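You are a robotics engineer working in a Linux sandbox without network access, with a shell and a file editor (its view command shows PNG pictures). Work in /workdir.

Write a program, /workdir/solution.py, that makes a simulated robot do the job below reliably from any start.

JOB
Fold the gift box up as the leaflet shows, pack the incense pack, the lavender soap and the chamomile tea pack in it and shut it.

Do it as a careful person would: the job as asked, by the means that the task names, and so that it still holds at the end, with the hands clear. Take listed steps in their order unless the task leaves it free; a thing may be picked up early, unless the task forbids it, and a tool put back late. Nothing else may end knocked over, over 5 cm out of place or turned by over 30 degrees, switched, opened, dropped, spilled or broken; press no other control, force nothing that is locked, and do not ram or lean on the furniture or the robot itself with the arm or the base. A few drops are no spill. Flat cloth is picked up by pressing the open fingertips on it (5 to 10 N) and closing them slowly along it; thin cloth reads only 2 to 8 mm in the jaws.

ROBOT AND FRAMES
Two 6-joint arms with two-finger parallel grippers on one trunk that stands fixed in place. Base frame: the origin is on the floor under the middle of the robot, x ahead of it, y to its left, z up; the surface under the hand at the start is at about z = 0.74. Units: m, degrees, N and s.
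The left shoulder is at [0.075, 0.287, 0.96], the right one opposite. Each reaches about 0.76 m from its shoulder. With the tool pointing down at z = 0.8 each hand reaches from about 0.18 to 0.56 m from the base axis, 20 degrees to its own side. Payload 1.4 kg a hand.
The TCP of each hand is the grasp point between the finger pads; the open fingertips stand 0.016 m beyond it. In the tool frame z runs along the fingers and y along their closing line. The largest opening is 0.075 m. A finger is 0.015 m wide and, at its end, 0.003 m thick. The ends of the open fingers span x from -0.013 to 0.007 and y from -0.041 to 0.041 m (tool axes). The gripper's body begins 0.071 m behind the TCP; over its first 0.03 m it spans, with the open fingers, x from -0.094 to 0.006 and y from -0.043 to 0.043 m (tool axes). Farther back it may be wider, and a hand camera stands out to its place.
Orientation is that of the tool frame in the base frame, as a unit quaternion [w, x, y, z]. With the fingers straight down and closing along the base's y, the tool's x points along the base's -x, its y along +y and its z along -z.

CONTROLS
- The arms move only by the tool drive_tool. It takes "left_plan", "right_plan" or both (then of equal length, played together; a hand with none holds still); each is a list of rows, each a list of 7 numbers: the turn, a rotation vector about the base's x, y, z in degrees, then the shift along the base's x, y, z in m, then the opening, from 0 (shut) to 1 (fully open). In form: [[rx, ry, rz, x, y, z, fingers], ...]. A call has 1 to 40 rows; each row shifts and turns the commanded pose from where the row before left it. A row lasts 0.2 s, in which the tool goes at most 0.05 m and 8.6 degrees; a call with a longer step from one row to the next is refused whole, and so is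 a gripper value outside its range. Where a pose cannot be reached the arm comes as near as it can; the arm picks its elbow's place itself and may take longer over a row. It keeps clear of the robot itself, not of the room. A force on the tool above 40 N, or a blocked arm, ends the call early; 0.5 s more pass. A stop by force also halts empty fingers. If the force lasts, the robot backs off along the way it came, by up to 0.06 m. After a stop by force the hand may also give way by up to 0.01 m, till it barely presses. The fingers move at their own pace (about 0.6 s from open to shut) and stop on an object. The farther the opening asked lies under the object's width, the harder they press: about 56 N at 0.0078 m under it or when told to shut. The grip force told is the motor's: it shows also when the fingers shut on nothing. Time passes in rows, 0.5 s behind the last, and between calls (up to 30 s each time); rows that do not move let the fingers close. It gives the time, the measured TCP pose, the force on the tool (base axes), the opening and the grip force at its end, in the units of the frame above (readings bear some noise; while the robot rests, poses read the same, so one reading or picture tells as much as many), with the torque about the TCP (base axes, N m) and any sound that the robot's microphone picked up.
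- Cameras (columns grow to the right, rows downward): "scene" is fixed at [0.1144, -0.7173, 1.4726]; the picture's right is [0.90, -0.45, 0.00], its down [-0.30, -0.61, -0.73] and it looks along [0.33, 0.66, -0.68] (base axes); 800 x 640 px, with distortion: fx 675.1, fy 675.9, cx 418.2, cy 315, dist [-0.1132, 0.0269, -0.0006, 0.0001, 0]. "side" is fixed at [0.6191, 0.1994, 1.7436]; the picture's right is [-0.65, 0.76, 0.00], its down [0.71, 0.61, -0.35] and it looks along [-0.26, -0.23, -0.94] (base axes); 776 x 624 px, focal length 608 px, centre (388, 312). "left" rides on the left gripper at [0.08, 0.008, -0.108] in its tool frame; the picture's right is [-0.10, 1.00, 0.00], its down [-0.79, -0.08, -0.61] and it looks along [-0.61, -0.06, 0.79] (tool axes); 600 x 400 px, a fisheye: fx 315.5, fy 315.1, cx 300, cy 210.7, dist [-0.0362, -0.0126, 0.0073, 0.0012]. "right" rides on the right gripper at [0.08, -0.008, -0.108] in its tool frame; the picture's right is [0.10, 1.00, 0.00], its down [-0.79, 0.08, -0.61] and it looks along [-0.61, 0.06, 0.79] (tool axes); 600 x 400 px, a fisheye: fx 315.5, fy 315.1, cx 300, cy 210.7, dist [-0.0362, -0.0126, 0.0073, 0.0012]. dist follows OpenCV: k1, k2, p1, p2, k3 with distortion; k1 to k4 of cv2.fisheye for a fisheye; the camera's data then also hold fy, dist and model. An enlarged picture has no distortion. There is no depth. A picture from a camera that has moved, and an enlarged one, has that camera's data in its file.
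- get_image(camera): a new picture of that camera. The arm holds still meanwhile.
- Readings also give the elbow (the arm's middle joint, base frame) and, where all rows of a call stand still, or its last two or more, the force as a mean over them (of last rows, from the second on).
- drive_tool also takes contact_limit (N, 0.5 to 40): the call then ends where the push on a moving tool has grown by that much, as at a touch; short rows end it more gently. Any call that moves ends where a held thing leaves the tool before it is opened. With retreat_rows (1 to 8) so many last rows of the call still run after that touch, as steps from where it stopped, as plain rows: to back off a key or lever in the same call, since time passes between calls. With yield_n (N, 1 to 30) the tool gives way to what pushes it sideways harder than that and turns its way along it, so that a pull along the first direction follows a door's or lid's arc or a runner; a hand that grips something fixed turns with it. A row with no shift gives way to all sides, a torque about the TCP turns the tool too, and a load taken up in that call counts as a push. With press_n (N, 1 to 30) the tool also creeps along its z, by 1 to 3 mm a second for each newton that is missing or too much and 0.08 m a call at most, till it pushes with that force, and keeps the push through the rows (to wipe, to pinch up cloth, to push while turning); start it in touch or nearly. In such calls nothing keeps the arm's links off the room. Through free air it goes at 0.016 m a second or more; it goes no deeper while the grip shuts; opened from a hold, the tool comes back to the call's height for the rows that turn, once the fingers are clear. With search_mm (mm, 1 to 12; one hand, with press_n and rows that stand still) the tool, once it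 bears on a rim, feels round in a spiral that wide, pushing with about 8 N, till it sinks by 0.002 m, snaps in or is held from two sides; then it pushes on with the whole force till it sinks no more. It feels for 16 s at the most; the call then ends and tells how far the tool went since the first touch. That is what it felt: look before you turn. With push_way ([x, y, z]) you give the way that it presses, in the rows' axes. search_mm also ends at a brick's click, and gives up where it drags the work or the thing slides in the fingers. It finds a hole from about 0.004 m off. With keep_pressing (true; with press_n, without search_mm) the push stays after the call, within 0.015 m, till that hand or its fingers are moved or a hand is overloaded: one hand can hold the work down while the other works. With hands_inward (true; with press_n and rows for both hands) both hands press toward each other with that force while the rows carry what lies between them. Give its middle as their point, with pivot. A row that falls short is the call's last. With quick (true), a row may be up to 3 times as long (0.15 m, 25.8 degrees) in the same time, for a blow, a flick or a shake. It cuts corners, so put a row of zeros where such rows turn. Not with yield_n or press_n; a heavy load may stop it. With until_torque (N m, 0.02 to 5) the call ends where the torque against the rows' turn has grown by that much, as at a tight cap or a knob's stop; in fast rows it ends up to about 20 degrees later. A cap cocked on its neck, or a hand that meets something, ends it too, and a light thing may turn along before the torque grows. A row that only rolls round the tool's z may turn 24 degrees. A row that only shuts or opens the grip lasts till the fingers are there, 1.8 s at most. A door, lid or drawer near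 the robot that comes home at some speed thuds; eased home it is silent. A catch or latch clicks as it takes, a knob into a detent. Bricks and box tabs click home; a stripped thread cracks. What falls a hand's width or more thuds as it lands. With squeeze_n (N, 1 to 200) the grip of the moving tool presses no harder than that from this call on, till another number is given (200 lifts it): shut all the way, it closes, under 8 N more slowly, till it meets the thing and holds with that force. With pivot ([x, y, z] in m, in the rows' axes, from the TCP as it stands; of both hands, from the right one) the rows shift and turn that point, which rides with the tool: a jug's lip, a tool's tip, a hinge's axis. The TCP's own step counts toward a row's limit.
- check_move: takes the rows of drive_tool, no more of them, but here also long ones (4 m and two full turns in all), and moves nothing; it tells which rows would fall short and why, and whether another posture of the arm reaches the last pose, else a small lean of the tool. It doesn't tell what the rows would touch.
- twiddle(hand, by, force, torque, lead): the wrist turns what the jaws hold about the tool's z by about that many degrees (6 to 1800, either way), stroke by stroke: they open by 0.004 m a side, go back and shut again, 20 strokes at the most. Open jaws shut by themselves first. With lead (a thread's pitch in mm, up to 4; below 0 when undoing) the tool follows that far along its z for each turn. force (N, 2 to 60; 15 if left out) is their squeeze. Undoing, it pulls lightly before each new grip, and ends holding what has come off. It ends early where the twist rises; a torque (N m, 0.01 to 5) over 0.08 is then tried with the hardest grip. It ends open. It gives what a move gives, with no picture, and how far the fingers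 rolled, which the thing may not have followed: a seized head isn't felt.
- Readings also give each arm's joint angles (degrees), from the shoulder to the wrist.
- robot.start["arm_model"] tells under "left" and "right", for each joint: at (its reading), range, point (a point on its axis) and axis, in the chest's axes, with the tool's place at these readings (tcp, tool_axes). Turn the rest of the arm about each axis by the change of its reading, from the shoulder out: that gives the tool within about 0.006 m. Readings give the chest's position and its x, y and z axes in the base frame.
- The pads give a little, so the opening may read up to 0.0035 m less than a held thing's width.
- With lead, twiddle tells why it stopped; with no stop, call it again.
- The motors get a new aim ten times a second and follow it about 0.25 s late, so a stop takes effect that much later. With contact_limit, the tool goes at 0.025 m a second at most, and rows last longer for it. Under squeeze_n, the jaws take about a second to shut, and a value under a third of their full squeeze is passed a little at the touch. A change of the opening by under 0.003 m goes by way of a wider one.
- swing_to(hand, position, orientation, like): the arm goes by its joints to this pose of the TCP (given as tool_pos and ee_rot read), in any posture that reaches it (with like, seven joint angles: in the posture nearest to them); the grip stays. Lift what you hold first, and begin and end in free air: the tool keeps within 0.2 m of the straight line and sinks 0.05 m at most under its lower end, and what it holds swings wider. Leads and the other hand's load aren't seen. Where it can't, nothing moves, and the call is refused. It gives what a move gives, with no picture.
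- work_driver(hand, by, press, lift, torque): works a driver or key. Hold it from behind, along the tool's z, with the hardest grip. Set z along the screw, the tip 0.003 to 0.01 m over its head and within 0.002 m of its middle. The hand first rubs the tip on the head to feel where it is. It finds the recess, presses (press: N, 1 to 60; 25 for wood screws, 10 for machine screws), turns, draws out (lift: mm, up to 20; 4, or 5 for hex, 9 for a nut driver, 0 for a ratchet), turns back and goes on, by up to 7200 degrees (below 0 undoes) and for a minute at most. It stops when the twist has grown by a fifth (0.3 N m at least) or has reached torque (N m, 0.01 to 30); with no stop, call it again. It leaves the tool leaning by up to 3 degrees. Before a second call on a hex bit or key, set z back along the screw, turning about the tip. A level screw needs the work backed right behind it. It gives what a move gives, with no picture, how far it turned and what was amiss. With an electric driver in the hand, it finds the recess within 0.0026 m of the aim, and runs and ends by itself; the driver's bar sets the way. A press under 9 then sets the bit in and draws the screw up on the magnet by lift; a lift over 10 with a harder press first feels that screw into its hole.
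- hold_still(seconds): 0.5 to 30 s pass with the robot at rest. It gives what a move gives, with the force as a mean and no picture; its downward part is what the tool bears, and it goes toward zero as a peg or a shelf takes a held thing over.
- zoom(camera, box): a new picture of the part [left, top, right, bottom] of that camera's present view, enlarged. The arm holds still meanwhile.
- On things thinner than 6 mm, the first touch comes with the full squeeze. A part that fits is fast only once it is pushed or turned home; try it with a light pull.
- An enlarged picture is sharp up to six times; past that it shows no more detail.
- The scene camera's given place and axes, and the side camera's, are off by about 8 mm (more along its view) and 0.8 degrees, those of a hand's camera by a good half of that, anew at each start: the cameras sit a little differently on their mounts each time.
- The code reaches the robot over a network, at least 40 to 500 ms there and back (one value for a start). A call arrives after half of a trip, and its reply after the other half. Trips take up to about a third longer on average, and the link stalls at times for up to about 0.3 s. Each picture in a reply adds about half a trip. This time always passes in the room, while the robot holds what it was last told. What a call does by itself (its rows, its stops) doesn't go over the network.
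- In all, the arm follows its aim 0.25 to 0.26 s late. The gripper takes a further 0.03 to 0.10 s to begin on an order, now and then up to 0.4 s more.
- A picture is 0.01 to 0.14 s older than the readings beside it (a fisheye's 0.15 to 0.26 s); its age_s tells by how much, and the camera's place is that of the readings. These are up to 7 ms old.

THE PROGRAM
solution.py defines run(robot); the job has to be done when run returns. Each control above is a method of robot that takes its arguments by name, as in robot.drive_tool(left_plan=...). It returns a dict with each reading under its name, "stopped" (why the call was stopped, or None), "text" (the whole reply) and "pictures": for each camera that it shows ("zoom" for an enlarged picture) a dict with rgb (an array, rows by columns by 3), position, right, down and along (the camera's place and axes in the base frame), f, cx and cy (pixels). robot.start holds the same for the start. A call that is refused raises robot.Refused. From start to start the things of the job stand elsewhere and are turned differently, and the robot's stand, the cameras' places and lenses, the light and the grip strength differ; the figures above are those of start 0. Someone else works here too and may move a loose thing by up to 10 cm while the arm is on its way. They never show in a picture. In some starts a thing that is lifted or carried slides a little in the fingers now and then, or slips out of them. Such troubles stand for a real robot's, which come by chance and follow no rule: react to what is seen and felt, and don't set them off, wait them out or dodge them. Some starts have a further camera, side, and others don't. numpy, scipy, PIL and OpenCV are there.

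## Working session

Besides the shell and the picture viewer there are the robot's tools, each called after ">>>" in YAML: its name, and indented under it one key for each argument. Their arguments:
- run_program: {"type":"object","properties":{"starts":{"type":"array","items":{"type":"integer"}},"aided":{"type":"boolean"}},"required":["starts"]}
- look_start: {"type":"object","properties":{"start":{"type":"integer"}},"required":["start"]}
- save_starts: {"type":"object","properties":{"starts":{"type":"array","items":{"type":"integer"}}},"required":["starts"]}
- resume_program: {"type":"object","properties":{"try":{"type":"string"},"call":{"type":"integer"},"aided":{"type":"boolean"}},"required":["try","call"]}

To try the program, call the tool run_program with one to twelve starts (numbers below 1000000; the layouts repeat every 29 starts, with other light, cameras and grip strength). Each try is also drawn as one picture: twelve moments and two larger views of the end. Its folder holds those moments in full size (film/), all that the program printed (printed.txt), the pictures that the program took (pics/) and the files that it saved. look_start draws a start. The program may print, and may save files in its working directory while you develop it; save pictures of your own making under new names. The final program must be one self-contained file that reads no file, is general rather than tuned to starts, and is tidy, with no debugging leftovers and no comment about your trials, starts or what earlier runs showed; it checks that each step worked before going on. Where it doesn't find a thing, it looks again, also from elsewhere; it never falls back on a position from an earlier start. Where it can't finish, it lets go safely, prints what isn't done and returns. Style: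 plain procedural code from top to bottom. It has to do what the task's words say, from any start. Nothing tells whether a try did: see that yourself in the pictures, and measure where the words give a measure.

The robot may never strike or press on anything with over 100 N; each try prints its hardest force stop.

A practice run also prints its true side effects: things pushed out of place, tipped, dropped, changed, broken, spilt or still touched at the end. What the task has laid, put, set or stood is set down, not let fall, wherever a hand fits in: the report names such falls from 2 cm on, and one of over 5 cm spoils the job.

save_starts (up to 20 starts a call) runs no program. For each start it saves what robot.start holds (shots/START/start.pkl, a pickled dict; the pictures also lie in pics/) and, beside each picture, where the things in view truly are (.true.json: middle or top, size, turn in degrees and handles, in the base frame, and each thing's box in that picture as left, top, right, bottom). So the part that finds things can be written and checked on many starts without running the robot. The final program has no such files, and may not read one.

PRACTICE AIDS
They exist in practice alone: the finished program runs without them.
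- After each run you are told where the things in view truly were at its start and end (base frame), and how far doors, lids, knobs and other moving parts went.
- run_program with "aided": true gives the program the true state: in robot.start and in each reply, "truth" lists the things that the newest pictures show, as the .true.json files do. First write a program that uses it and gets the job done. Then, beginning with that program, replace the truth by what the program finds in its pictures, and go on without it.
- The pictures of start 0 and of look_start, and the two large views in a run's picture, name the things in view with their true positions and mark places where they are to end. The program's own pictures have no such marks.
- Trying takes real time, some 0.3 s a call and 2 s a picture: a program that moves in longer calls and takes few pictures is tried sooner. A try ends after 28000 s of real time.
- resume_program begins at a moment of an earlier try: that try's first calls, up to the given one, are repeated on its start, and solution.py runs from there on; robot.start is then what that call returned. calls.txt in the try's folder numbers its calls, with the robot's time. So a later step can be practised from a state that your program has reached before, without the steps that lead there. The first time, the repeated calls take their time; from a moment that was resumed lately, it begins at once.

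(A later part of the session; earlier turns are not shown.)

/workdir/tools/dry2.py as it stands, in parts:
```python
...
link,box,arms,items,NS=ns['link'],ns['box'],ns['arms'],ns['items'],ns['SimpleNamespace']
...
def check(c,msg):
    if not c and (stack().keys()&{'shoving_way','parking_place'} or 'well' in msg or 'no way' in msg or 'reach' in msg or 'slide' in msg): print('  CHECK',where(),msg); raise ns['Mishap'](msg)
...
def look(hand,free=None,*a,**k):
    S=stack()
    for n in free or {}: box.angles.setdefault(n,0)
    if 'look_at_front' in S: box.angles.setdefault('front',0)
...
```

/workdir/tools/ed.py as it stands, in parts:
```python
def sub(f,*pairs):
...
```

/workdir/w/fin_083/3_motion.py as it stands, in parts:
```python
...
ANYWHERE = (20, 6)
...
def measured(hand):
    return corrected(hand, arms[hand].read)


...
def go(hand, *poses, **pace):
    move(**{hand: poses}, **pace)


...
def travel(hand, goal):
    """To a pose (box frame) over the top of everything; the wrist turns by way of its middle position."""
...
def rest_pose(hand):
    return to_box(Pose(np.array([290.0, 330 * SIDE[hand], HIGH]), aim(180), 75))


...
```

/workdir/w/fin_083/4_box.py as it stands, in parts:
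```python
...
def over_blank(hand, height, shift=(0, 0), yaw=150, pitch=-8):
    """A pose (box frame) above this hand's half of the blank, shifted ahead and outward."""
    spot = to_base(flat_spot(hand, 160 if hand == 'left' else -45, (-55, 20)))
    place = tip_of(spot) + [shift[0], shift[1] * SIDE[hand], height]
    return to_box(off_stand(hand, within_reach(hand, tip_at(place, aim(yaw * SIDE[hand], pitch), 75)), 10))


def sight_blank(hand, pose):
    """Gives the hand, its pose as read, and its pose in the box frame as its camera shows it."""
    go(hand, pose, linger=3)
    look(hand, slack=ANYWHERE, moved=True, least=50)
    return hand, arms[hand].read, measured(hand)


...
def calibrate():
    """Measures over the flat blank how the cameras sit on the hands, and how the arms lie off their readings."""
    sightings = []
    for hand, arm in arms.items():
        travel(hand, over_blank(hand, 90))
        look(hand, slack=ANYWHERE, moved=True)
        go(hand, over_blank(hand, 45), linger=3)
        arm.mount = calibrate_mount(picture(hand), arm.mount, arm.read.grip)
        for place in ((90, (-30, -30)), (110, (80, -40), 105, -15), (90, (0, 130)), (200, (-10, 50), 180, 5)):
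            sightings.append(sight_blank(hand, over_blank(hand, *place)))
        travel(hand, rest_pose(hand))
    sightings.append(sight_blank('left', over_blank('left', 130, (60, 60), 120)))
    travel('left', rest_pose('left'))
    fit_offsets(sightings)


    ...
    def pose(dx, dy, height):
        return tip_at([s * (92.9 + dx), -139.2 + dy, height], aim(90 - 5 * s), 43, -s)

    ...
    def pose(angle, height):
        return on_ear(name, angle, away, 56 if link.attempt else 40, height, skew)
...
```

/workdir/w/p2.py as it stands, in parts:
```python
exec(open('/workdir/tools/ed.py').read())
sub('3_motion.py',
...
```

View /workdir/v/a.jpg

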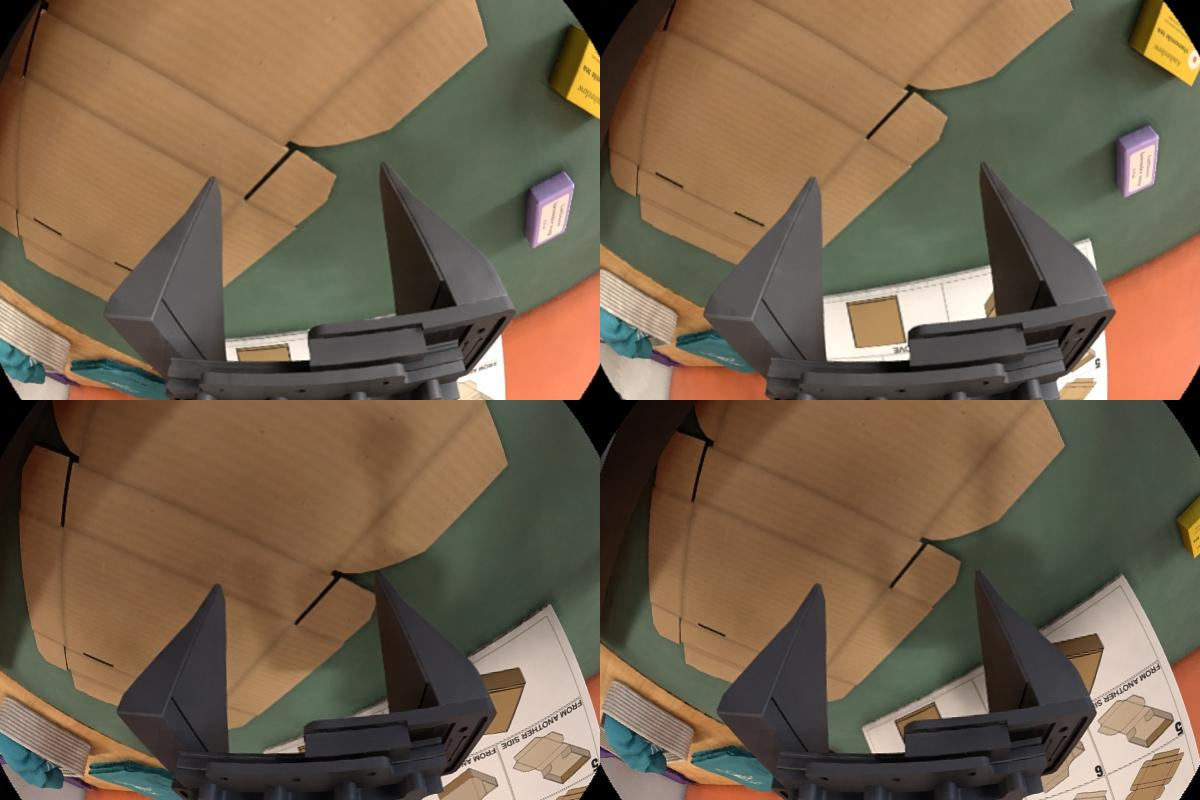

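```bash
cd /workdir; cat fin/3_motion.py; grep -n "def calibrate" -A28 w/fin_078/4_box.py
```

```text
# ---------------------------------------------------------------- talking to the robot

HIGH = TABLE + 245
ANYWHERE = (20, 6)
NO_ERROR = (np.zeros(3), np.eye(3))


def real(hand):
    """The robot's own name for this hand."""
    return hand if link.mirror > 0 else {'left': 'right', 'right': 'left'}[hand]


def reflection():
    return np.diag([1.0, link.mirror, 1.0])


def reading(reply, hand):
    w, x, y, z = reply[real(hand) + '_ee_rot']
    M = reflection()
    return Pose(M @ reply[real(hand) + '_tool_pos'] * 1000, M @ Rotation.from_quat([x, y, z, w]).as_matrix() @ M,
                reply[real(hand) + '_grip_width'] * 1000)


def take_stock(mirror):
    """Sets the arms' state up from the latest readings, plain (1) or mirrored (-1). A hand truly lies off its reading:
    `offsets` explain most of that, and `error` is the further shift and turn that the latest look showed."""
    link.mirror = mirror
    for hand, arm in arms.items():
        arm.read = arm.command = reading(link.reply, hand)
        arm.offsets, arm.error, arm.cast = np.zeros(9), NO_ERROR, None
        tool, camera = reading(link.robot.start, hand), link.robot.start['pictures'][real(hand)]
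        axes = reflection() @ np.array([camera['right'], camera['down'], camera['along']]).T * [mirror, 1, 1]
        arm.mount = (tool.R.T @ (reflection() @ camera['position'] * 1000 - tool.p),
                     tool.R.T @ Rotation.from_matrix(axes).as_matrix())


def ask(control, **arguments):
    """Calls one of the robot's controls, and counts the clicks that it hears."""
    try:
        reply = getattr(link.robot, control)(**arguments)
    except link.robot.Refused as refusal:
        raise Mishap(f'the robot refused a call ({refusal})')
    link.clicks += sum(line.count('click') for line in reply['text'].split('\n') if line.startswith('heard'))
    dev_called(reply)  #D
    return reply


def call(control, **arguments):
    link.reply = ask(control, **arguments)
    for hand, arm in arms.items():
        arm.read = reading(link.reply, hand)
    return link.reply


def wait(seconds):
    call('hold_still', seconds=float(seconds))


def picture(hand):
    """A new picture of this hand's camera once the arm is at rest, with its colours sorted and its place as well as it
    is known."""
    arm = arms[hand]
    for _ in range(5):
        before = arm.read.p
        wait(0.5)
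        if norm(arm.read.p - before) < 3:
            break
    camera = ask('get_image', camera=real(hand))['pictures'][real(hand)]
    rgb = cv2.GaussianBlur(camera['rgb'][:, ::link.mirror].astype(np.float32), (0, 0), 0.7)
    if arm.cast is None:
        arm.cast = colour_cast(rgb)
    p, R, _ = to_base(measured(hand))
    view = SimpleNamespace(rgb=np.float32(np.minimum(rgb / np.exp(np.insert(arm.cast, 1, 0)), 255)), dist=camera['dist'],
                           focal=np.array([camera['f'], camera['fy']]), tool=p, eye=p + R @ arm.mount[0], axes=R @ arm.mount[1],
                           centre=np.array([camera['cx'] if link.mirror > 0 else rgb.shape[1] - 1 - camera['cx'], camera['cy']]))
    view.hidden = own_hand(view, arm.mount, arm.read.grip)
    view.colours = sort_colours(view)
    view.evidence = card_evidence(view)
    dev_view(hand, view)  #D
    return view


# ---------------------------------------------------------------- poses

def aim(yaw, pitch=0, roll=0):
    """Tool axes with the fingers down and the camera's side toward `yaw`. The fingers then swing toward the camera's
    side by `pitch`, and along their closing line by `roll`."""
    return turn(yaw * Z) @ np.diag([1.0, -1, -1]) @ turn(pitch * Y) @ turn(-roll * X)


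def tip_at(point, R, grip=0, finger=0):
    """The pose that puts the end of one finger's pad (1 or -1), or the middle between both (0), at this point."""
    return Pose(np.array(point, float) - R @ [0, finger * grip / 2, 16], R, grip)


def tip_of(pose):
    return pose.p + 16 * pose.R[:, 2]


def shifted(pose, shift, grip=None):
    return Pose(pose.p + shift, pose.R, pose.grip if grip is None else grip)


def backed(pose, distance):
    return shifted(pose, -distance * pose.R[:, 2])


def swung(pose, point, vector):
    R = turn(vector)
    return Pose(point + R @ (pose.p - point), R @ pose.R, pose.grip)


def to_box(pose):
    return Pose(box.axes.T @ (pose.p - box.origin), box.axes.T @ pose.R, pose.grip)


def to_base(pose):
    return Pose(box.origin + box.axes @ pose.p, box.axes @ pose.R, pose.grip)


def corrected(hand, pose):
    """A pose in the arm's own terms, as it truly lies in the box frame."""
    pose, (shift, R) = calibrated(hand, pose), arms[hand].error
    return to_box(Pose(pose.p + shift, R @ pose.R, pose.grip))


def measured(hand):
    return corrected(hand, arms[hand].read)


def commanded(hand):
    return corrected(hand, arms[hand].command)


def sink(hand, point, force):
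    """How far the command must lie below this point of the box frame for the soft arm to press on it with that force."""
    return force * norm((box.origin + box.axes @ point - shoulder(hand))[:2]) ** 2 / 1.05e5


# ---------------------------------------------------------------- moving

def between(a, b, speed=30, spin=7):
    shift, vector = b.p - a.p, turn_of(b.R @ a.R.T)
    count = int(max(1, np.ceil(norm(shift) / speed - 1e-6), np.ceil(norm(vector) / spin - 1e-6)))
    return [Pose(a.p + shift * f, turn(vector * f) @ a.R, a.grip + (b.grip - a.grip) * f if b.grip else 0)
            for f in np.arange(1, count + 1) / count]


def row(a, b):
    M = reflection()
    return [*map(float, M @ turn_of(b.R @ a.R.T) * link.mirror), *map(float, M @ (b.p - a.p) / 1000), float(min(b.grip / 75, 1))]


def drive(paths, jolts=0, **options):
    """Plays the hands' paths, one pose a row. A call that breaks off harmlessly is taken up again, and so many
    stops by force as `jolts` allows."""
    breaks = 0
    while any(paths.values()):
        count = min(40, max(map(len, paths.values())))
        plans = {}
        for hand, path in paths.items():
            path += [path[-1] if path else arms[hand].command] * (count - len(path))
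            plans[real(hand) + '_plan'] = [row(a, b) for a, b in zip([arms[hand].command] + path, path[:count])]
        reply = call('drive_tool', **plans, **options)
        stop = reply['stopped'] or ''
        short = [hand for hand in paths if re.search(f'^{real(hand)}.*reach', reply['text'], re.MULTILINE)]
        stopped_row = re.search(r'row (\d+)', stop)
        done = min(int(stopped_row[1]), count) if stopped_row else count
        for hand, arm in arms.items():
            if hand in paths:
                arm.command, paths[hand] = paths[hand][done - 1], paths[hand][done:]
            if stop or hand in short:
                goal, arm.command = arm.command, arm.read._replace(grip=arm.command.grip)
                if hand in paths and (stop or paths[hand] or norm(goal.p - arm.read.p) > (15 if breaks else 6)):
                    paths[hand] = between(arm.command, goal) + paths[hand] + [(paths[hand] or [goal])[-1]]
        breaks += bool(stop or short)
        jolts -= bool(stop) and 'left the tool' not in stop
        check(jolts >= 0, 'the arm met something')
        check(breaks < 4, 'the arm cannot follow its path')


def move(speed=30, spin=7, linger=1, jolts=0, **ways):
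    """Takes each hand that is named through its poses, which are given in the box frame."""
    paths = {}
    for hand, poses in ways.items():
        path, (shift, R) = [arms[hand].command], arms[hand].error
        for pose in map(to_base, poses):
            path += between(path[-1], as_read(hand, Pose(pose.p - shift, R.T @ pose.R, pose.grip)), speed, spin)
        paths[hand] = path[1:] + path[-1:] * linger
    drive(paths, jolts)


def go(hand, *poses, **pace):
    move(**{hand: poses}, **pace)


def nudge(hand, shift, **pace):
    go(hand, shifted(commanded(hand), shift), **pace)


def jaws(hand, opening, squeeze=200):
    """Opens or shuts the fingers, and gives the width at which they stand."""
    drive({hand: [arms[hand].command._replace(grip=opening)] * (3 if opening else 5)}, jolts=2, squeeze_n=squeeze)
    dev_state('jaws', hand)  #D
    return arms[hand].read.grip


def settle(hand, pose, near, rounds=3):
    """Corrects the command until the soft arm has truly come to this pose."""
    for _ in range(rounds):
        now, command = measured(hand), commanded(hand)
        shift, R = pose.p - now.p, pose.R @ now.R.T
        if norm(shift) < near and norm(turn_of(R)) < 1:
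            return
        go(hand, Pose(command.p + shift, R @ command.R, pose.grip))


def within_reach(hand, pose):
    """This pose (base frame), moved toward or away from the shoulder, or else also set upright, as far as the arm needs it."""
    out = (pose.p - shoulder(hand)) * [1, 1, 0]
    steps = sorted((step for step in range(-400, 200, 10) if norm(out) + step > 220), key=abs)
    poses = (Pose(pose.p + step * unit(out), R, pose.grip) for R in (pose.R, aim(heading(pose.R[:, 0]), -10)) for step in steps)
    return next((near for near in poses if joint_margin(hand, near) > 8), pose)


def off_stand(hand, pose, gap=0):
    """This pose (base frame), moved ahead as far as it takes to leave that gap to the robot's stand."""
    return shifted(pose, max(0, gap - stand_gap(hand, pose)) * X)


def travel(hand, goal):
    """To a pose (box frame) over the top of everything; the wrist turns by way of its middle position."""
    arms[hand].error = NO_ERROR
    start, end = (within_reach(hand, pose._replace(p=np.r_[pose.p[:2], max(pose.p[2], HIGH)]))
                  for pose in map(to_base, (commanded(hand), goal)))
    middle = (start.p + end.p) / 2
    middle = within_reach(hand, Pose(middle, aim(heading(shoulder(hand) - middle)), goal.grip))
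    way = between(start, middle, 27, 7.4) + between(middle, end, 27, 7.4)
    go(hand, to_box(start), *(to_box(off_stand(hand, pose)) for pose in way), goal, spin=8)


def rest_pose(hand):
    return to_box(Pose(np.array([290.0, 330 * SIDE[hand], HIGH]), aim(180), 75))


def let_go():
    """Opens the fingers, draws them off whatever they touch and takes both hands up out of the way."""
    for hand, arm in arms.items():
        arm.error = NO_ERROR
        if arm.command.grip < 30 and arm.read.grip > 1:
            jaws(hand, min(arm.read.grip + 16, 75))
    for hand in sorted(SIDE, key=lambda hand: -arms[hand].read.p[2]):
        here = to_base(measured(hand))._replace(grip=arms[hand].command.grip)
        with suppress(Mishap):
            go(hand, to_box(off_stand(hand, backed(here, 60 if here.p[2] < HIGH - 20 else 0), 15)), speed=15)
        travel(hand, rest_pose(hand))


# ---------------------------------------------------------------- keeping track of the box

def look(hand, free=None, slack=(8, 3), moved=False, guesses=(), least=20):
    """Measures the box, and the creases in `free`, with this hand's camera. What differs from the expected is put down
    to the arm's error or, if the box may have `moved`, to the box. `guesses` are other states it may be in.
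    `slack` is the expected error of its place and turn; at `least` so many points of its edges must agree."""
    arm = arms[hand]
    view, places = picture(hand), [(box.origin, box.axes)]
    D.lag = box.axes.T @ (arm.read.p - arm.command.p)  #D
    if arm.command.grip > 0 or arm.read.grip < 1:
        # At a stop the robot resets its command, not quite to the pose that it reports. A free hand shows where it lies.
        arm.command = shifted(arm.command, 0.4 * (arm.read.p - arm.command.p))
    if slack == ANYWHERE:
        places += likely_places([view], box.angles, *places[0], range(-100, 101, 25), range(-100, 101, 25), range(-24, 25, 12))
    fit = fit_box(view, places, [box.angles] + [{**box.angles, **guess} for guess in guesses], free or {}, slack)
    if fit.count < 70:
        around = [(box.origin + box.axes @ [x, y, 0], box.axes) for x, y in product((-20, 0, 20), repeat=2) if x or y]
        other = fit_box(view, around, [box.angles, fit.angles] if guesses else [box.angles], free or {}, slack)
        link.note('wider', fit.count, other.count)  #D
        if other.count > 1.2 * fit.count + 10:
            fit = other
    dev_fit(hand, fit, free, slack, guesses)  #D
    check(fit.count >= least and fit.bare < 0.3, 'the box is not as it was thought to be')
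    box.angles = fit.angles
    R = fit.axes @ arm.mount[1].T
    p = fit.eye - R @ arm.mount[0]
    hand_at = calibrated(hand, arm.read)
    if moved:
        box.axes = turn(turn_of(hand_at.R @ R.T)[2] * Z)
        box.origin = np.r_[(hand_at.p - box.axes @ p)[:2], TABLE]
    arm.error = (box.origin + box.axes @ p - hand_at.p, box.axes @ R @ hand_at.R.T)


def survey():
    """Four pictures of the table from high up, from other places at each attempt."""
    views, aside = [], (0, 40, -40, 70)[link.attempt % 4]
    for arm in arms.values():
        arm.error = NO_ERROR
    for x, y, outward, pitch in ((360, 290, -60, 8), (320, 240, 25, 0)):
        move(**{hand: [to_box(Pose(np.array([x, s * (y + aside), HIGH]), aim(180 + s * outward, pitch), 0))]
                for hand, s in SIDE.items()}, spin=8, linger=3)
        views += [picture(hand) for hand in SIDE]
    move(**{hand: [rest_pose(hand)] for hand in SIDE})
    return views


def find_box(views, yaws, spread, guesses=({},)):
    """Searches the whole table for the box, turned by one of these angles give or take `spread`, in one of these states."""
    free = {'back': 12, 'lid': 8} if box.angles['back'] > 10 else {}
    fits = []
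    for yaw, guess in product(yaws, guesses):
        angles = {**box.angles, **guess}
        for place in likely_places(views, angles, TABLE * Z, turn(yaw * Z), range(220, 550, 40), range(-280, 281, 40),
                                   range(-spread, spread + 1, 15)):
            state = fit_silhouette(views, *place, angles, free, (30, 10))[1:]
            fits.append((sum(fit_box(view, [state[:2]], state[2:], {}, (25, 5)).score for view in views), *state[:2], angles))
    score, box.origin, box.axes, box.angles = max(fits, key=lambda fit: fit[0])
    link.note('find_box', [round(fit[0]) for fit in fits], dev_box())  #D
    check(score > 80, 'the box is not to be seen')
22:def calibrate(hand):
23-    """Measures over the flat blank how the camera sits on this hand, and how the hand lies off its readings."""
24-    arm, y = arms[hand], 160 if hand == 'left' else -45
25-    travel(hand, shifted(flat_spot(hand, y, (-55, 20)), 90 * Z, 75))
26-    look(hand, slack=ANYWHERE, moved=True)
27-    spot = shifted(flat_spot(hand, y, (-55, 20)), 45 * Z, 75)
28-    go(hand, spot, linger=3)
29-    arm.mount = calibrate_mount(picture(hand), arm.mount, arm.read.grip)
30-    seen, read = [], []
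31-    for outward in (-30, 130):
32-        go(hand, shifted(spot, box.axes.T @ [0, outward * SIDE[hand], 45]), linger=3)
33-        look(hand, moved=True, least=50)
34-        seen.append(measured(hand))
35-        read.append(arm.read)
36-    seen_way, read_way = seen[1].p - seen[0].p, read[1].p - read[0].p
37-    tilt = turn((heading(read_way) - heading(seen_way)) * Z) @ seen[0].R @ read[0].R.T
38-    link.note('bias', hand, turn_of(tilt), [round(TABLE + a.p[2] - b.p[2], 1) for a, b in zip(seen, read)], round(norm(seen_way) - norm(read_way), 1))  #D
39-    check(abs(norm(seen_way) - norm(read_way)) < 10 and norm(turn_of(tilt)) < 10, 'the blank has moved meanwhile')
40-    arm.bias = ((TABLE + seen[0].p[2] - read[0].p[2]) * Z, tilt)
41-    look(hand, moved=True)
42-    travel(hand, rest_pose(hand))
43-
44-
45-def find_blank():
46-    """Finds the blank, calibrates both hands over it, and finds the things to pack."""
47-    find_box(survey(), (0, 180), 60)
48-    if box.axes[0, 0] < 0:
49-        take_stock(-link.mirror)
50-        find_box(survey(), (0,), 60)
```

```bash
cd /workdir; cat fin/5_items.py fin/6_run.py; sed -n 290,335p fin/4_box.py
```

```text
# ---------------------------------------------------------------- the things to pack

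# In the box frame: X, Y and the direction of the long side; and the corners of the room that each thing may take up,
# clear of the wings, the flap and the things that follow it.
PLACES = {'incense pack': (0, 52, 0), 'lavender soap': (38, -15, 90), 'chamomile tea pack': (-36, -15, 90)}
ROOM = {'incense pack': ((-81, 28), (81, 81)), 'lavender soap': ((2, -67), (81, 76)), 'chamomile tea pack': ((-81, -67), (81, 76))}
LEAFLET_X = 560
WORK_AREA = np.float32(both_halves([(70, -280), (165, -160), (165, 290), (110, 350)]))
WORK_PLACES = (*SIDE_PLACES.values(), EAR_PLACE, (388, -118, 7), PACKING_PLACE)
OPEN = {**{named(kind, s): 90 for kind in ('side', 'ear', 'rear', 'wing') for s in (1, -1)}, **ROLLED, 'back': 24, 'lid': 16, 'flap': 73}
OPEN_BOX = np.vstack(panel_rims(OPEN)) @ turn(PACKING_PLACE[2] * Z).T + [*PACKING_PLACE[:2], TABLE]


def find_items(views):
    link.views = views
    for name in ITEMS:
        fits = [fit for view in views if (fit := spot_item(view, name))]
        items[name] = max(fits, key=lambda fit: fit.quality, default=None)
        dev_item('survey', name)  #D


def look_at_item(hand, name):
    items[name] = spot_item(picture(hand), name, give=1.5)
    dev_item('near', name)  #D
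    check(items[name], 'it is not where it was seen')


def best_grasp(name, hands=SIDE, card=None):
    """The plainest grasp across the thing that an arm reaches past the box, or past these points of `card`: its
    awkwardness, the hand and the pose (base frame). With none, the awkwardness is infinite."""
    item, width = items[name], ITEMS[name][1]
    card = np.vstack(panel_rims(box.angles)) @ box.axes.T + box.origin if card is None else card
    grip, floor = (width + 20, CARD) if inside_box(name) else (75, 0)
    grasps = [(np.inf, None, None)]
    for hand, flip, skew, pitch, lean in product(hands, (0, 180), (0, 15, -15, 28, -28), (-15, -25, -35, -45, -5), (0, 10, -10)):
        pose = tip_at([*item.centre[:2], TABLE + floor + 4.5 + 0.6 * abs(lean)], aim(item.yaw + flip + skew, pitch, lean), grip)
        if at_ease(hand, pose):
            centres, radii = hand_balls(pose)
            clash = max(0, (radii[:, None] + 32 - norm(centres[:, None] - card)).max())
            far = norm(pose.p - shoulder(hand)) / 1000
            grasps.append((abs(skew) / 10 + abs(lean) / 5 + abs(pitch + 15) / 40 + clash / 4 + far / 2, hand, pose))
    return min(grasps, key=lambda grasp: grasp[0])


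def shoving_way(name, hand):
    """The first and last pose (base frame) of shut fingers that push the thing toward the middle of the arm's reach."""
    item = items[name]
    way = unit((shoulder(hand) + 400 * X - item.centre) * [1, 1, 0])
    half = np.array(ITEMS[name]) / 2
    depth = (half / (abs(way @ turn(item.yaw * Z)) + 1e-6)).min()
    ways = []
    for gap, yaw, pitch, lean in product((20, 10, 0), range(0, 360, 15), (-10, -25, -45), (0, 20, -20, 35, -35, 50, -50)):
        start = tip_at([*(item.centre - (depth + gap) * way)[:2], TABLE + 6], aim(yaw, pitch, lean))
        end = shifted(start, (gap + 60) * way)
        if start.R[2, 2] < -0.6 and at_ease(hand, start) and at_ease(hand, end):
            ways.append((abs(lean) - pitch - 30 * abs(start.R[:, 1] @ way) - 3 * gap, start, end))
    check(ways, 'no hand reaches it')
    return min(ways, key=lambda way: way[0])[1:]


def shove(name):
    hand = min(SIDE, key=lambda hand: norm(items[name].centre - shoulder(hand)))
    travel(hand, to_box(shifted(shoving_way(name, hand)[0], 45 * Z)))
    look_at_item(hand, name)
    start, end = map(to_box, shoving_way(name, hand))
    travel(hand, shifted(start, 45 * Z))
    settle(hand, shifted(start, 30 * Z), 3, rounds=2)
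    nudge(hand, -30 * Z, speed=8)
    nudge(hand, end.p - start.p, speed=10)
    dev_state('shoved', hand)  #D
    go(hand, shifted(end, 45 * Z), linger=2)
    look_at_item(hand, name)
    travel(hand, rest_pose(hand))


def lower(hand, pose, height):
    """Brings the hand down on this pose (box frame) from that height, and tells how far short of it the hand has
    stopped. Friction holds the arm back, so the command sinks on for as long as the hand follows it."""
    settle(hand, shifted(pose, height * Z), 1.5, rounds=2)
    check(arms[hand].read.grip > 15, 'it slipped out of the fingers')
    nudge(hand, -height * Z, speed=9)
    short, stalls = (measured(hand).p - pose.p)[2], 0
    while short > 2.5 and stalls < (2 if short > 6 else 1):
        step = min(short, sink(hand, pose.p, 4))
        nudge(hand, -step * Z, speed=5)
        gain = short - (measured(hand).p - pose.p)[2]
        short -= gain
        stalls += gain < 0.35 * step
        dev_state('  further', hand)  #D
    dev_state('lowered', hand)  #D
    return short


def pick_up(name):
    """Gives the hand and the pose (base frame) in which it has gripped the thing."""
    for _ in range(3):
        if not best_grasp(name)[1]:
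            shove(name)
    _, hand, pose = best_grasp(name)
    check(hand, 'no hand reaches it')
    travel(hand, to_box(within_reach(hand, off_stand(hand, shifted(backed(pose, 60), 45 * Z), 15))))
    for _ in range(5):
        before = pose
        look_at_item(hand, name)
        pose = best_grasp(name, [hand])[2]
        check(pose, 'this hand does not reach it')
        low = arms[hand].read.p[2] < pose.p[2] + 60
        if low and norm(pose.p - before.p) < 12 and norm(turn_of(pose.R @ before.R.T)) < 17:
            break
        if norm(turn_of(pose.R @ before.R.T)) > 90:
            travel(hand, to_box(shifted(pose, 45 * Z)))
        go(hand, to_box(shifted(pose, 45 * Z)), spin=8)
    check(lower(hand, to_box(pose), 32) < 11, 'a finger landed on something')
    check(-5 < jaws(hand, 0, 20) - ITEMS[name][1] < 22, 'the fingers missed it')
    return hand, shifted(pose, (to_base(measured(hand)).p - pose.p) * Z)


def holds(hand, name):
    return arms[hand].command.grip == 0 and arms[hand].read.grip > ITEMS[name][1] - 12


def put_down(hand, pose, leeway=16):
    """Lowers the held thing to this pose (box frame), lets go of it and draws the fingers up."""
    check(lower(hand, shifted(pose, -Z), 56) < leeway, 'it has come down on something')
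    jaws(hand, min(arms[hand].read.grip + 10, 75))
    nudge(hand, 70 * Z, speed=20)


def in_the_way(name, centre, yaw):
    """How deep the thing would lie in the room that the blank and the hands need."""
    rim = cuboid(ITEMS[name], centre, yaw)
    here = np.array([*box.origin[:2], heading(box.axes[:, 0])])
    depths = []
    for x, y, turned in (*np.linspace(here, WORK_PLACES[0], 3), *WORK_PLACES):
        points = (rim - [x, y, 0]) @ turn(turned * Z)
        depths += [cv2.pointPolygonTest(WORK_AREA, tuple(point[:2]), True) for point in points[:len(rim) // 2]]
    return max(0, *depths)


def parking_place(name, hand, grasp):
    """A place on free cloth, out of the way and easy to reach, and the pose (base frame) that sets the thing down there."""
    places = []
    for x, y in product(range(280, 620, 30), range(310, 560, 30)):
        centre = np.array([x, y * SIDE[hand], TABLE + 10])
        yaw = heading(shoulder(hand) - centre)
        twist = turn((yaw - heading(np.cross(grasp.R[:, 1], -Z))) * Z)
        pose = Pose(centre * [1, 1, 0] + twist @ ((grasp.p - items[name].centre) * [1, 1, 0]) + grasp.p[2] * Z, twist @ grasp.R, 75)
        if not at_ease(hand, pose) or not at_ease(hand, tip_at(centre, aim(yaw, -25), 75)):
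            continue
        ground = cuboid(np.add(ITEMS[name], (70, 50, 0)) * [1, 1, 0], centre - 10 * Z, yaw)
        uvs = [pixels(view, ground)[None] for view in link.views]
        cloth = sum(sample(view.colours['cloth'] + view.colours[name], uv) for view, uv in zip(link.views, uvs))
        seen = sum(sample(np.float32(view.hidden == 0), uv) for view, uv in zip(link.views, uvs))
        crowding = sum(max(0, 130 - norm(other.centre - centre)) for other in items.values() if other and other is not items[name])
        cost = norm(centre - items[name].centre) + 30 * in_the_way(name, centre, yaw) + 30 * crowding + 1500 * (cloth <= seen / 2).mean()
        places.append((cost, centre, pose))
    check(places, 'there is no place to put it')
    return min(places, key=lambda place: place[0])[1:]


def put_aside(hand, name, grasp):
    """Sets the held thing down at a parking place, and tells whether it lies there."""
    centre, pose = parking_place(name, hand, grasp)
    ends = [joint_angles(hand, shifted(end, 45 * Z)) for end in (grasp, pose)]
    way = [tool_pose(hand, angles) for angles in np.linspace(*ends, 10)]
    go(hand, *(to_box(shifted(p, max(0, grasp.p[2] + 45 - p.p[2]) * Z)) for p in way), speed=20, spin=6)
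    put_down(hand, to_box(shifted(pose, 0, 0)))
    look_at_item(hand, name)
    return norm(items[name].centre - centre) < 30


def park(name):
    """Puts a thing aside if it lies where the box is to be folded, or where no hand can grip it squarely."""
    check(items[name], 'it is not to be seen')
    parked = False
    for _ in range(3):
        if best_grasp(name, card=OPEN_BOX)[0] < 1 and (parked or in_the_way(name, items[name].centre, items[name].yaw) < 8):
            return
        hand, grasp = pick_up(name)
        parked = put_aside(hand, name, grasp)
        travel(hand, rest_pose(hand))


def inside_box(name):
    return (abs((items[name].centre - box.origin) @ box.axes)[:2] < (90, 85)).all()


def lies_well(name):
    rim = ((cuboid(ITEMS[name], items[name].centre, items[name].yaw) - box.origin) @ box.axes)[:, :2]
    return (rim > ROOM[name][0]).all() and (rim < ROOM[name][1]).all()


def placed(name, grasp):
    """The two poses (box frame) in which a hand that has this grasp (base frame) sets the thing down at its place."""
    x, y, direction = PLACES[name]
    start = to_box(grasp)
    height = tip_of(start)[2] + (0 if inside_box(name) else CARD)
    return [tip_at([x, y, height], turn((yaw - heading(np.cross(start.R[:, 1], -Z))) * Z) @ start.R) for yaw in (direction, direction + 180)]


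def headroom(pose, load, width, card):
    """How far a hand and the points of its load (tool frame) must be lifted from this pose to pass well over the card."""
    centres, radii = hand_balls(pose._replace(grip=width))
    offsets = card - np.vstack([centres, pose.p + load @ pose.R.T])[:, None]
    cap = (np.r_[radii, np.zeros(len(load))][:, None] + 30) ** 2 - norm(offsets[..., :2]) ** 2
    return (offsets[..., 2] + np.sqrt(abs(cap)))[cap > 0].max(initial=42)


def way_in(hand, name, grasp):
    """The lowest way (box frame) that takes the held thing past the open lid, or else over it, to above its place.
    None if the arm can follow none, or if the hand leans too far to fit into the box."""
    def twist(pose):
        return (heading(pose.R[:, 0]) - heading(home - pose.p) + 180) % 360 - 180
    start, home = to_box(shifted(grasp, 0, 0)), (shoulder(hand) - box.origin) @ box.axes
    drawn_in = to_box(shifted(grasp, min(0, LEAFLET_X - 40 - grasp.p[0]) * X)).p
    load = (cuboid(ITEMS[name], items[name].centre, items[name].yaw) - grasp.p) @ grasp.R
    card = np.vstack(panel_rims(box.angles, [points_round(panel[3], 15) for panel in PANELS.values()]))
    ways = [(np.inf, None)]
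    for end, lane, early in product(placed(name, grasp), ((), ((165, 280), (145, 110)), ((185, 280), (160, 110))), (1, 0.5, 2)):
        corners = np.array([start.p, drawn_in, *([x, min(y, drawn_in[1]), drawn_in[2]] for x, y in lane), end.p])
        points = np.vstack([*(np.linspace(a, b, int(norm(b - a) / 20) + 1, endpoint=False) for a, b in zip(corners, corners[1:])), end.p])
        twists = np.interp(np.linspace(0, 1, len(points)) ** early, (0, 1), (twist(start), twist(end)))
        poses = [Pose(p, turn((heading(home - p) + t - heading(start.R[:, 0])) * Z) @ start.R, 0) for p, t in zip(points, twists)]
        lifts = maximum_filter1d([headroom(pose, load, ITEMS[name][1], card) for pose in poses], 3)
        way = [shifted(pose, lift * Z) for pose, lift in zip(poses, lifts)]
        if start.R[2, 2] < -0.88 and all(at_ease(hand, to_base(pose), 10) for pose in way):
            ways.append((lifts.sum() + abs(twists).mean() + abs(twists[-1]), way))
    return min(ways, key=lambda way: way[0])[1]


def carry_in(hand, name, grasp, way):
    """Carries the thing along this way and sets it down on the box's floor. If that fails, it is put back."""
    end = min(placed(name, grasp), key=lambda pose: norm(turn_of(pose.R @ way[-1].R.T)))
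    way_back = [to_base(pose) for pose in way[::-1]]
    link.note('way', hand, [round(tip_of(p)[2]) for p in way], _v(way[len(way) // 2].p), round(heading(end.R[:, 0])))  #D
    go(hand, *way, speed=22, spin=8)
    try:
        check(holds(hand, name), 'it slipped out of the fingers')
        look(hand, slack=ANYWHERE, moved=True)
        check(at_packing_place(45), 'the box has been moved')
        go(hand, shifted(end, 60 * Z))
        look(hand, slack=(6, 3), moved=True)
        put_down(hand, end, leeway=9)
    except Mishap:
        if holds(hand, name):
            go(hand, *map(to_box, way_back), speed=22, spin=8)
            put_down(hand, to_box(shifted(grasp, 0, 0)))
        raise


def pack(name):
    check(items[name], 'it is not to be seen')
    inside = inside_box(name)
    if not at_packing_place(30):
        set_box_down()
    if inside:
        travel('left', tip_at([0, -10, 110], aim(120), 75))
        look('left', slack=ANYWHERE, moved=True)
        look_at_item('left', name)
        travel('left', rest_pose('left'))
        if lies_well(name):
            return
    for _ in range(3):
        hand, grasp = pick_up(name)
        way = way_in(hand, name, grasp)
        if way:
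            break
        put_aside(hand, name, grasp)
    check(way, 'the arm finds no way to carry it into the box')
    carry_in(hand, name, grasp, way)
    jaws(hand, 75)
    look(hand, slack=(6, 3))
    look_at_item(hand, name)
    travel(hand, rest_pose(hand))
    check(lies_well(name), 'it does not lie well in the box')


# ---------------------------------------------------------------- the job

def start_afresh(step):
    """After a mishap: hands off, and a new look at the whole table."""
    let_go()
    if step is not find_blank:
        views = survey()
        find_box(views, [heading(box.axes[:, 0])], 30, LID_STATES if step is shut_lid else ({},))
        if step in (park, pack):
            find_items(views)
        if step is not shut_lid:
            look_over_wall()
            travel('right', rest_pose('right'))


def carry_out(title, step, *arguments):
    """Tries a step a few times, and tells whether it worked."""
    for link.attempt in range(6):
        try:
            link.note('==', title, link.attempt)  #D
            if link.attempt:
                start_afresh(step)
            step(*arguments)
            return True
        except Mishap as mishap:
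            print(f'{title}: {mishap}')
            link.note('!!', mishap)  #D
    return False


def run(robot):
    link.robot, link.reply, link.clicks = robot, robot.start, 0
    take_stock(1)
    place_box(0, 0, 0)
    box.angles = dict.fromkeys(PANELS, 0)
    steps = [('find the blank', find_blank),
             *((f'clear the {name} out of the way', park, name) for name in ITEMS),
             ('fold the far side up', fold_side, 1),
             ('fold the near side up', fold_side, -1),
             ('fold the ears in', fold_ears),
             ('fold and lock the front wall', fold_front_wall),
             ('raise the back wall', raise_back_wall),
             ('fold the near wing', fold_wing, -1),
             ('fold the far wing', fold_wing, 1),
             ('fold the flap', fold_flap),
             ('set the box down for packing', set_box_down),
             *((f'pack the {name}', pack, name) for name in ITEMS),
             ('shut the lid', shut_lid)]
    for number, step in enumerate(steps):
        if not carry_out(*step):
            print('Not done:', '; '.join(title for title, *_ in steps[number:]))
            carry_out('let go', let_go)
            return
    print('The gift box is folded, packed and shut.')
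    """A hand astride an ear from above, its camera toward the ear's free end or `away` from it."""
    s, end = (1 if name[-1] == '+' else -1), (1 if name.startswith('rear') else -1)
    direction = end * (90 + s * angle)
    point = np.array([92.6 * s, 78.3 * end, height + (0 if away else 2)]) + (31 if away else 43) * turn(direction * Z)[:, 0]
    return tip_at(point, aim(direction + 180 * away + s * end * skew, 0 if away else (29 - height) / 4), grip)


def fold_ear(hand, name, away, skew, entry):
    def pose(angle, height):
        return on_ear(name, angle, away, 56 if link.attempt else 40, height, skew)
    go(hand, entry, pose(box.angles[name], 75), pose(box.angles[name], 60), spin=8)
    look(hand, {'side+': 2, 'side-': 2, name: 5})
    start = box.angles[name]
    go(hand, pose(start, 58), pose(start, 29), speed=15)
    pinch_card(hand, name)
    overbend(hand, name, [on_ear(name, angle, away) for angle in np.linspace(start + skew, 149, 9)], 8, 88)
    go(hand, *(on_ear(name, angle, away) for angle in (128, 106, 85)), linger=0)
    jaws(hand, 24)
    go(hand, on_ear(name, 85, away, 24, 70))


def fold_ears():
    drag_box(*EAR_PLACE, near=20)
    if min(box.angles[name] for name in ('ear+', 'ear-', 'rear-')) < 80:
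        go('left', tip_at([0, 150, 120], aim(135, -15), 60), tip_at([55, 240, 80], holder_axes('left'), 60))
        hold_down('left', 55, 240, 7)
        for name, away, skew, entry in (('ear+', False, 0, tip_at([60, -130, 100], aim(200), 40)),
                                        ('ear-', True, 15, tip_at([0, -110, 90], aim(170), 40)),
                                        ('rear-', True, 0, tip_at([-70, 40, 90], aim(250), 40))):
            if box.angles[name] < 80:
                fold_ear('right', name, away, skew, entry)
    go('right', tip_at([-20, -60, 100], aim(180), 40), tip_at([0, -140, 80], holder_axes('right')))
    hold_down('right', 0, -150, 7)
    if measured('left').p[2] < 60:
        lift_off('left')
    if box.angles['rear+'] < 80:
        fold_ear('left', 'rear+', False, 0, tip_at([70, 150, 90], aim(120), 40))
    lift_off('right')
    go('left', tip_at([40, 130, 130], aim(150), 40), rest_pose('left'))


# ---------------------------------------------------------------- leaflet, steps 4 and 5: the front wall

ROLLED = {'front': 90, 'top': 82, 'inner': 98, 'side+': 88, 'side-': 88}
HALF_ROLLED = {'front': 50, 'top': 55, 'inner': 60}
WALL_STATES = ({'front': 0, 'top': 0, 'inner': 0}, {'front': 25, 'top': 0, 'inner': 0}, {'front': 48, 'top': 25, 'inner': 8}, HALF_ROLLED, ROLLED)
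```

```bash
cd /workdir; cat tools/ed.py | head -30; cat w/x_cal.py; python3 - <<'E'
exec(open('tools/ed.py').read())
sub('4_box.py', '''def sight_blank(hand, pose):
    """Gives the hand, its pose as read, and its pose in the box frame as its camera shows it."""
    go(hand, pose, linger=3)
    look(hand, slack=ANYWHERE, moved=True, least=50)
    return hand, arms[hand].read, measured(hand)
''', '''def before_card(hand):
    """A pose (box frame) low over the blank, in which the camera sees card behind both fingertips."""
    def margin(pose):
        eye = pose.p + pose.R @ arms[hand].mount[0]
        rays = pose.p + np.array([(x, y, z) for x, z in ((0, 16), (-20, 3)) for y in (-38, 38)]) @ pose.R.T - eye
        x, y, _ = (eye - rays * eye[2] / rays[:, 2:]).T
        return min(125 - abs(x).max(), 195 - abs(y - 65).max(), 22 + 8 * link.attempt)
    return max((over_blank(hand, 45, shift) for shift in product((0, -30, 30), (0, -40, -80, -120, -160, 40))), key=margin)


def sight_blank(hand, pose):
    """If enough of the blank shows from this pose: the hand, its pose as read, and its pose in the box frame as seen."""
    go(hand, pose, linger=3)
    try:
        look(hand, slack=ANYWHERE, moved=True, least=50)
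    except Mishap:
        return []
    return [(hand, arms[hand].read, measured(hand))]
''')
sub('4_box.py', '''        go(hand, over_blank(hand, 45), linger=3)
''', '''        go(hand, before_card(hand), linger=3)
''')
sub('4_box.py', '''            sightings.append(sight_blank(hand, over_blank(hand, *place)))
        travel(hand, rest_pose(hand))
    sightings.append(sight_blank('left', over_blank('left', 130, (60, 60), 120)))
''', '''            sightings += sight_blank(hand, over_blank(hand, *place))
        check(sum(sighting[0] == hand for sighting in sightings) > 1, 'too little of the blank shows')
        travel(hand, rest_pose(hand))
    sightings += sight_blank('left', over_blank('left', 130, (60, 60), 120))
''')
E
cat tools/dr.sh; grep -n "calibrate\|find_blank" tools/dry2.py
```

```text
def sub(f,*pairs):
    p='/workdir/fin/'+f; s=open(p).read()
    for a,b in zip(pairs[::2],pairs[1::2]):
        if '…' in a:
            x,y=a.split('…'); assert s.count(x)==1,(s.count(x),x); i=s.index(x); j=s.index(y,i+len(x))+len(y); s=s[:i]+b+s[j:]
        else:
            assert s.count(a)==1,(s.count(a),a); s=s.replace(a,b)
    open(p,'w').write(s)

_co=carry_out
def carry_out(title,*a):
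    if title.startswith('fold the far side'): return False
    return _co(title,*a)
#!/bin/bash
# tools/dr.sh "args" starts...
cd /workdir; A="$1"; shift
for s in "$@"; do echo $s; done | xargs -P2 -I{} sh -c "python3 tools/dry2.py {} $A > w/dry_{}.txt 2>&1"; for s in "$@"; do grep -v "table -[0-9] \|table [0-9] \|  put \|The gift\|calls" w/dry_$s.txt | cut -c1-200; done
82:    if 'find_blank' in stack():
101:  spot_item=lambda v,n,give=0:mir(n),calibrate_mount=lambda v,m,w:m,put_down=put_down)
107:    if SKIP and step.__name__ not in('find_blank','park','pack','fold_side','set_box_down') or SKIP and a==(-1,): return True
113:        if ATT and step.__name__!='find_blank': link.attempt=1; ns['start_afresh'](step)
```

```bash
cd /workdir; grep -n "fold the near side up 0" -A75 runs/083_start79/log.txt | cut -c1-200
```

```text
82:327 == fold the near side up 0
83-334 look#41 r n80 b0.01 d 3,3,-1 t 0,0,0 lag 0,-2,0 est 390,-94,-3 true 388,-95,-4
84-338 look#42 r n79 b0.01 d 0,-1,0 t 0,0,0 lag -1,0,-1 est 387,-96,-4 true 388,-95,-4
85-342 down r w43.1 tip -119,-154,1 e 1,0,4 F 0,0,7 | 
86-346 look#43 r n76 b0.01 d 0,0,0 t 0,0,0 lag 0,0,0 est 387,-96,-4 true 388,-95,-4
87-351 down r w43.1 tip -114,-140,0 e 0,1,2 F 0,0,4 | 
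88-351 height -0.11
89-353 jaws r w32.6 tip -117,-140,0 e -2,1,2 F 0,-1,7 | 
90-360 look#44 l n82 b0.03 d -3,-5,-2 t 1,0,1 lag 5,0,1 side+86(89) side-48(49) est 387,-96,-4 true 390,-95,-5
91-363 STOP stopped in row 3 (right hand): the held thing left the tool; the commanded 
92-366 jaws l w2.2 tip -101,39,28 e 12,-4,8 F -1,1,5 | side-73 ear--8
93-367 jaws r w41.2 tip -114,-149,22 e -3,-2,3 F 0,-1,0 | ear--3
94-367 >> right(row 1: joint 4 at its end (1 is at the shoulder); short by 0.009 m and 0.0 degrees)
95-372 wider 35 44
96-372 look#45 l n35 b0.04 d -8,-1,0 t 0,1,1 lag 12,-4,8 side-77(74) est 371,-95,-4 true 389,-97,-4
97-384 !! the panel side- slid out of the fingers
98-384 == fold the near side up 1
99-384 >> left (row 1: the arm can't take that pose from this posture; short by 0.0 m and 3.0 degrees)
100-387 jaws l w21.7 tip -70,32,33 e -2,-10,20 F 1,-2,9 | side-101 ear--1
101-413 find_box [830, 832] est 397,-65,9 true 392,-66,9
102-420 look#50 r n191 b0.02 d 6,0,0 t 0,1,0 lag -1,0,6 est 397,-65,9 true 392,-66,9
103-429 look#51 l n116 b0.01 d -3,1,-1 t 0,0,0 lag -4,10,-23 side-76(78) ear-0(-1) rear-0(1) est 392,-66,9 true 392,-66,9
104-435 look#52 l n133 b0.01 d -2,1,0 t 0,0,0 lag -4,5,-14 est 392,-66,9 true 392,-66,9
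105-441 look#53 r n197 b0.02 d 3,0,0 t 0,1,0 lag -4,-2,3 est 394,-66,9 true 392,-66,9
106-441 drag [-13.3 -23.8] -13 [('l', '-93,303,0', 47, '-3,0,-9'), ('r', '104,-165,0', -180, '3,0,-9')]
107-441 STOP stopped in row 17 (left hand): the force on the tool passed its limit at 40
108-445 !! the arm met something
109-445 == fold the near side up 2
110-453 >> left (row 6: joint 4 at its end (1 is at the shoulder); short by 0.022 m and 0.0 degrees)
111-459 >> right(row 8: joint 4 at its end (1 is at the shoulder); short by 0.007 m and 4.0 degrees)
112-462 >> right(row 1: joint 4 at its end (1 is at the shoulder); short by 0.006 m and 2.0 degrees)
113-473 find_box [1187, 1188] est 397,-65,9 true 392,-66,9
114-480 look#58 r n230 b0.01 d 4,1,1 t 0,1,0 lag -1,0,0 est 397,-65,9 true 392,-66,9
115-489 look#59 l n118 b0.01 d -1,1,-1 t 0,0,0 lag -2,-3,3 side-76(78) ear--1(-1) rear-1(1) est 394,-68,9 true 392,-66,9
116-495 look#60 l n135 b0.01 d 0,-1,0 t 0,0,0 lag 1,-4,1 est 394,-68,9 true 392,-66,9
117-501 look#61 r n200 b0.01 d 2,0,0 t 0,1,0 lag 3,0,0 est 394,-66,9 true 392,-66,9
118-501 drag [-13.  -23.8] -13 [('l', '-93,303,0', 47, '-3,0,-9'), ('r', '104,-165,0', -180, '3,0,-9')]
119-506   s0 l w0.1 tip -93,302,3 e 0,-1,6 F -1,1,7 | side-78
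120-506   s0 r w0.0 tip 103,-164,1 e -1,1,10 F -2,0,5 | 
121-509   s1 l w0.1 tip -45,298,2 e -21,9,6 F -3,1,4 | 
122-509   s1 r w0.0 tip 63,-197,2 e 22,7,9 F 6,1,-1 | 
123-510   s2 -23,289,0 l w0.1 tip -21,287,2 e -15,5,6 F -5,2,5 | 
124-510   s2 39,-204,0 r w0.0 tip 44,-206,2 e 22,4,8 F 3,1,0 | 
125-518 look#62 l n145 b0.01 d -3,-3,0 t 0,0,1 lag 0,1,0 est 385,-92,-4 true 385,-88,-5
126-525 look#63 l n84 b0.03 d -2,-8,0 t 1,-1,0 lag 0,-2,2 side+85(88) side-73(78) est 386,-89,-5 true 385,-88,-5
127-530 jaws l w2.0 tip -97,41,21 e -1,1,-2 F -1,1,0 | side-76
128-531 wider 37 43
129-531 look#64 l n37 b0.03 d 1,2,-2 t -1,0,0 lag -1,1,-2 side-74(76) est 384,-89,-5 true 385,-88,-5
130-555 dwell l w1.9 tip -71,34,13 e 5,-8,9 F -2,1,3 | side-146 ear--23 rear--23
131-561 jaws l w40.2 tip -92,42,20 e 0,0,1 F -1,2,1 | side-87 ear--10 rear--10
132-564 wider 66 70
133-564 look#65 l n66 b0.02 d -3,6,0 t 0,0,-1 lag 1,2,-7 side+85(88) side-83(87) est 381,-105,11 true 383,-109,11
134-564 == fold the ears in 0
135-572 bear 2 l w0.0 tip 56,239,2 e 1,-1,7 F -2,0,4 | 
136-572 bear 2 l w0.0 tip 56,239,2 e 1,-1,7 F -2,0,4 | 
137-577 look#66 r n122 b0.01 d -4,-2,0 t 0,-1,0 lag -1,0,-1 side+85(88) side-83(87) ear+-19(-19) est 385,-109,12 true 384,-109,11
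138-581 jaws r w2.1 tip 106,-120,33 e -1,-1,2 F 0,0,2 | 
139-601 dwell r w2.1 tip 68,-42,34 e -3,0,3 F 0,1,2 | ear+148
140-605 jaws r w23.9 tip 47,-82,33 e -2,0,2 F 0,1,1 | ear+85
141-610 look#67 r n87 b0.02 d 3,6,1 t 1,0,0 lag -1,0,0 side+86(90) side-85(87) ear--9(-10) est 385,-109,12 true 384,-110,11
142-614 jaws r w1.9 tip -97,-108,29 e 0,0,0 F 1,0,0 | side-89 ear-8
143-633 dwell r w2.0 tip -77,-49,30 e -1,2,1 F 1,0,2 | ear-150 back-2
144-637 jaws r w24.2 tip -62,-80,29 e -1,1,0 F 1,1,-1 | side-87 ear-87 back-0
145-644 look#68 r n111 b0.02 d 1,0,-1 t 0,0,1 lag -1,0,1 side+86(90) side-84(87) rear--10(-10) est 385,-109,12 true 380,-113,11
146-647 jaws r w2.2 tip -98,109,28 e 0,1,-1 F 0,0,2 | side-89
147-666 dwell r w2.2 tip -77,52,29 e 0,0,0 F 2,2,1 | rear-148
148-670 jaws r w24.2 tip -63,81,27 e -1,0,-2 F 1,0,0 | side-87 rear-85
149-677 bear -0 r w0.0 tip -3,-151,4 e -3,-1,8 F -3,0,7 | 
150-677 bear -0 r w0.0 tip -3,-151,4 e -3,-1,8 F -3,0,7 | 
151-684 look#69 l n120 b0.01 d 3,7,2 t -1,1,1 lag 1,0,4 side+86(90) side-85(87) rear+-19(-20) est 385,-109,12 true 379,-114,10
152-688 jaws l w2.1 tip 105,120,30 e -1,1,-1 F -2,2,0 | rear+-18
153-709 dwell l w2.1 tip 69,41,29 e -1,0,-2 F -1,0,0 | rear+150
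154-713 jaws l w24.2 tip 49,82,31 e -1,0,0 F 1,-1,1 | rear+87
155-721 == fold and lock the front wall 0
156-726 look#70 r n225 b0.00 d 5,-2,1 t 0,0,1 lag -2,1,-1 front-0(0) top0(-0) est 385,-109,12 true 381,-113,10
157-732 wider 66 68
```

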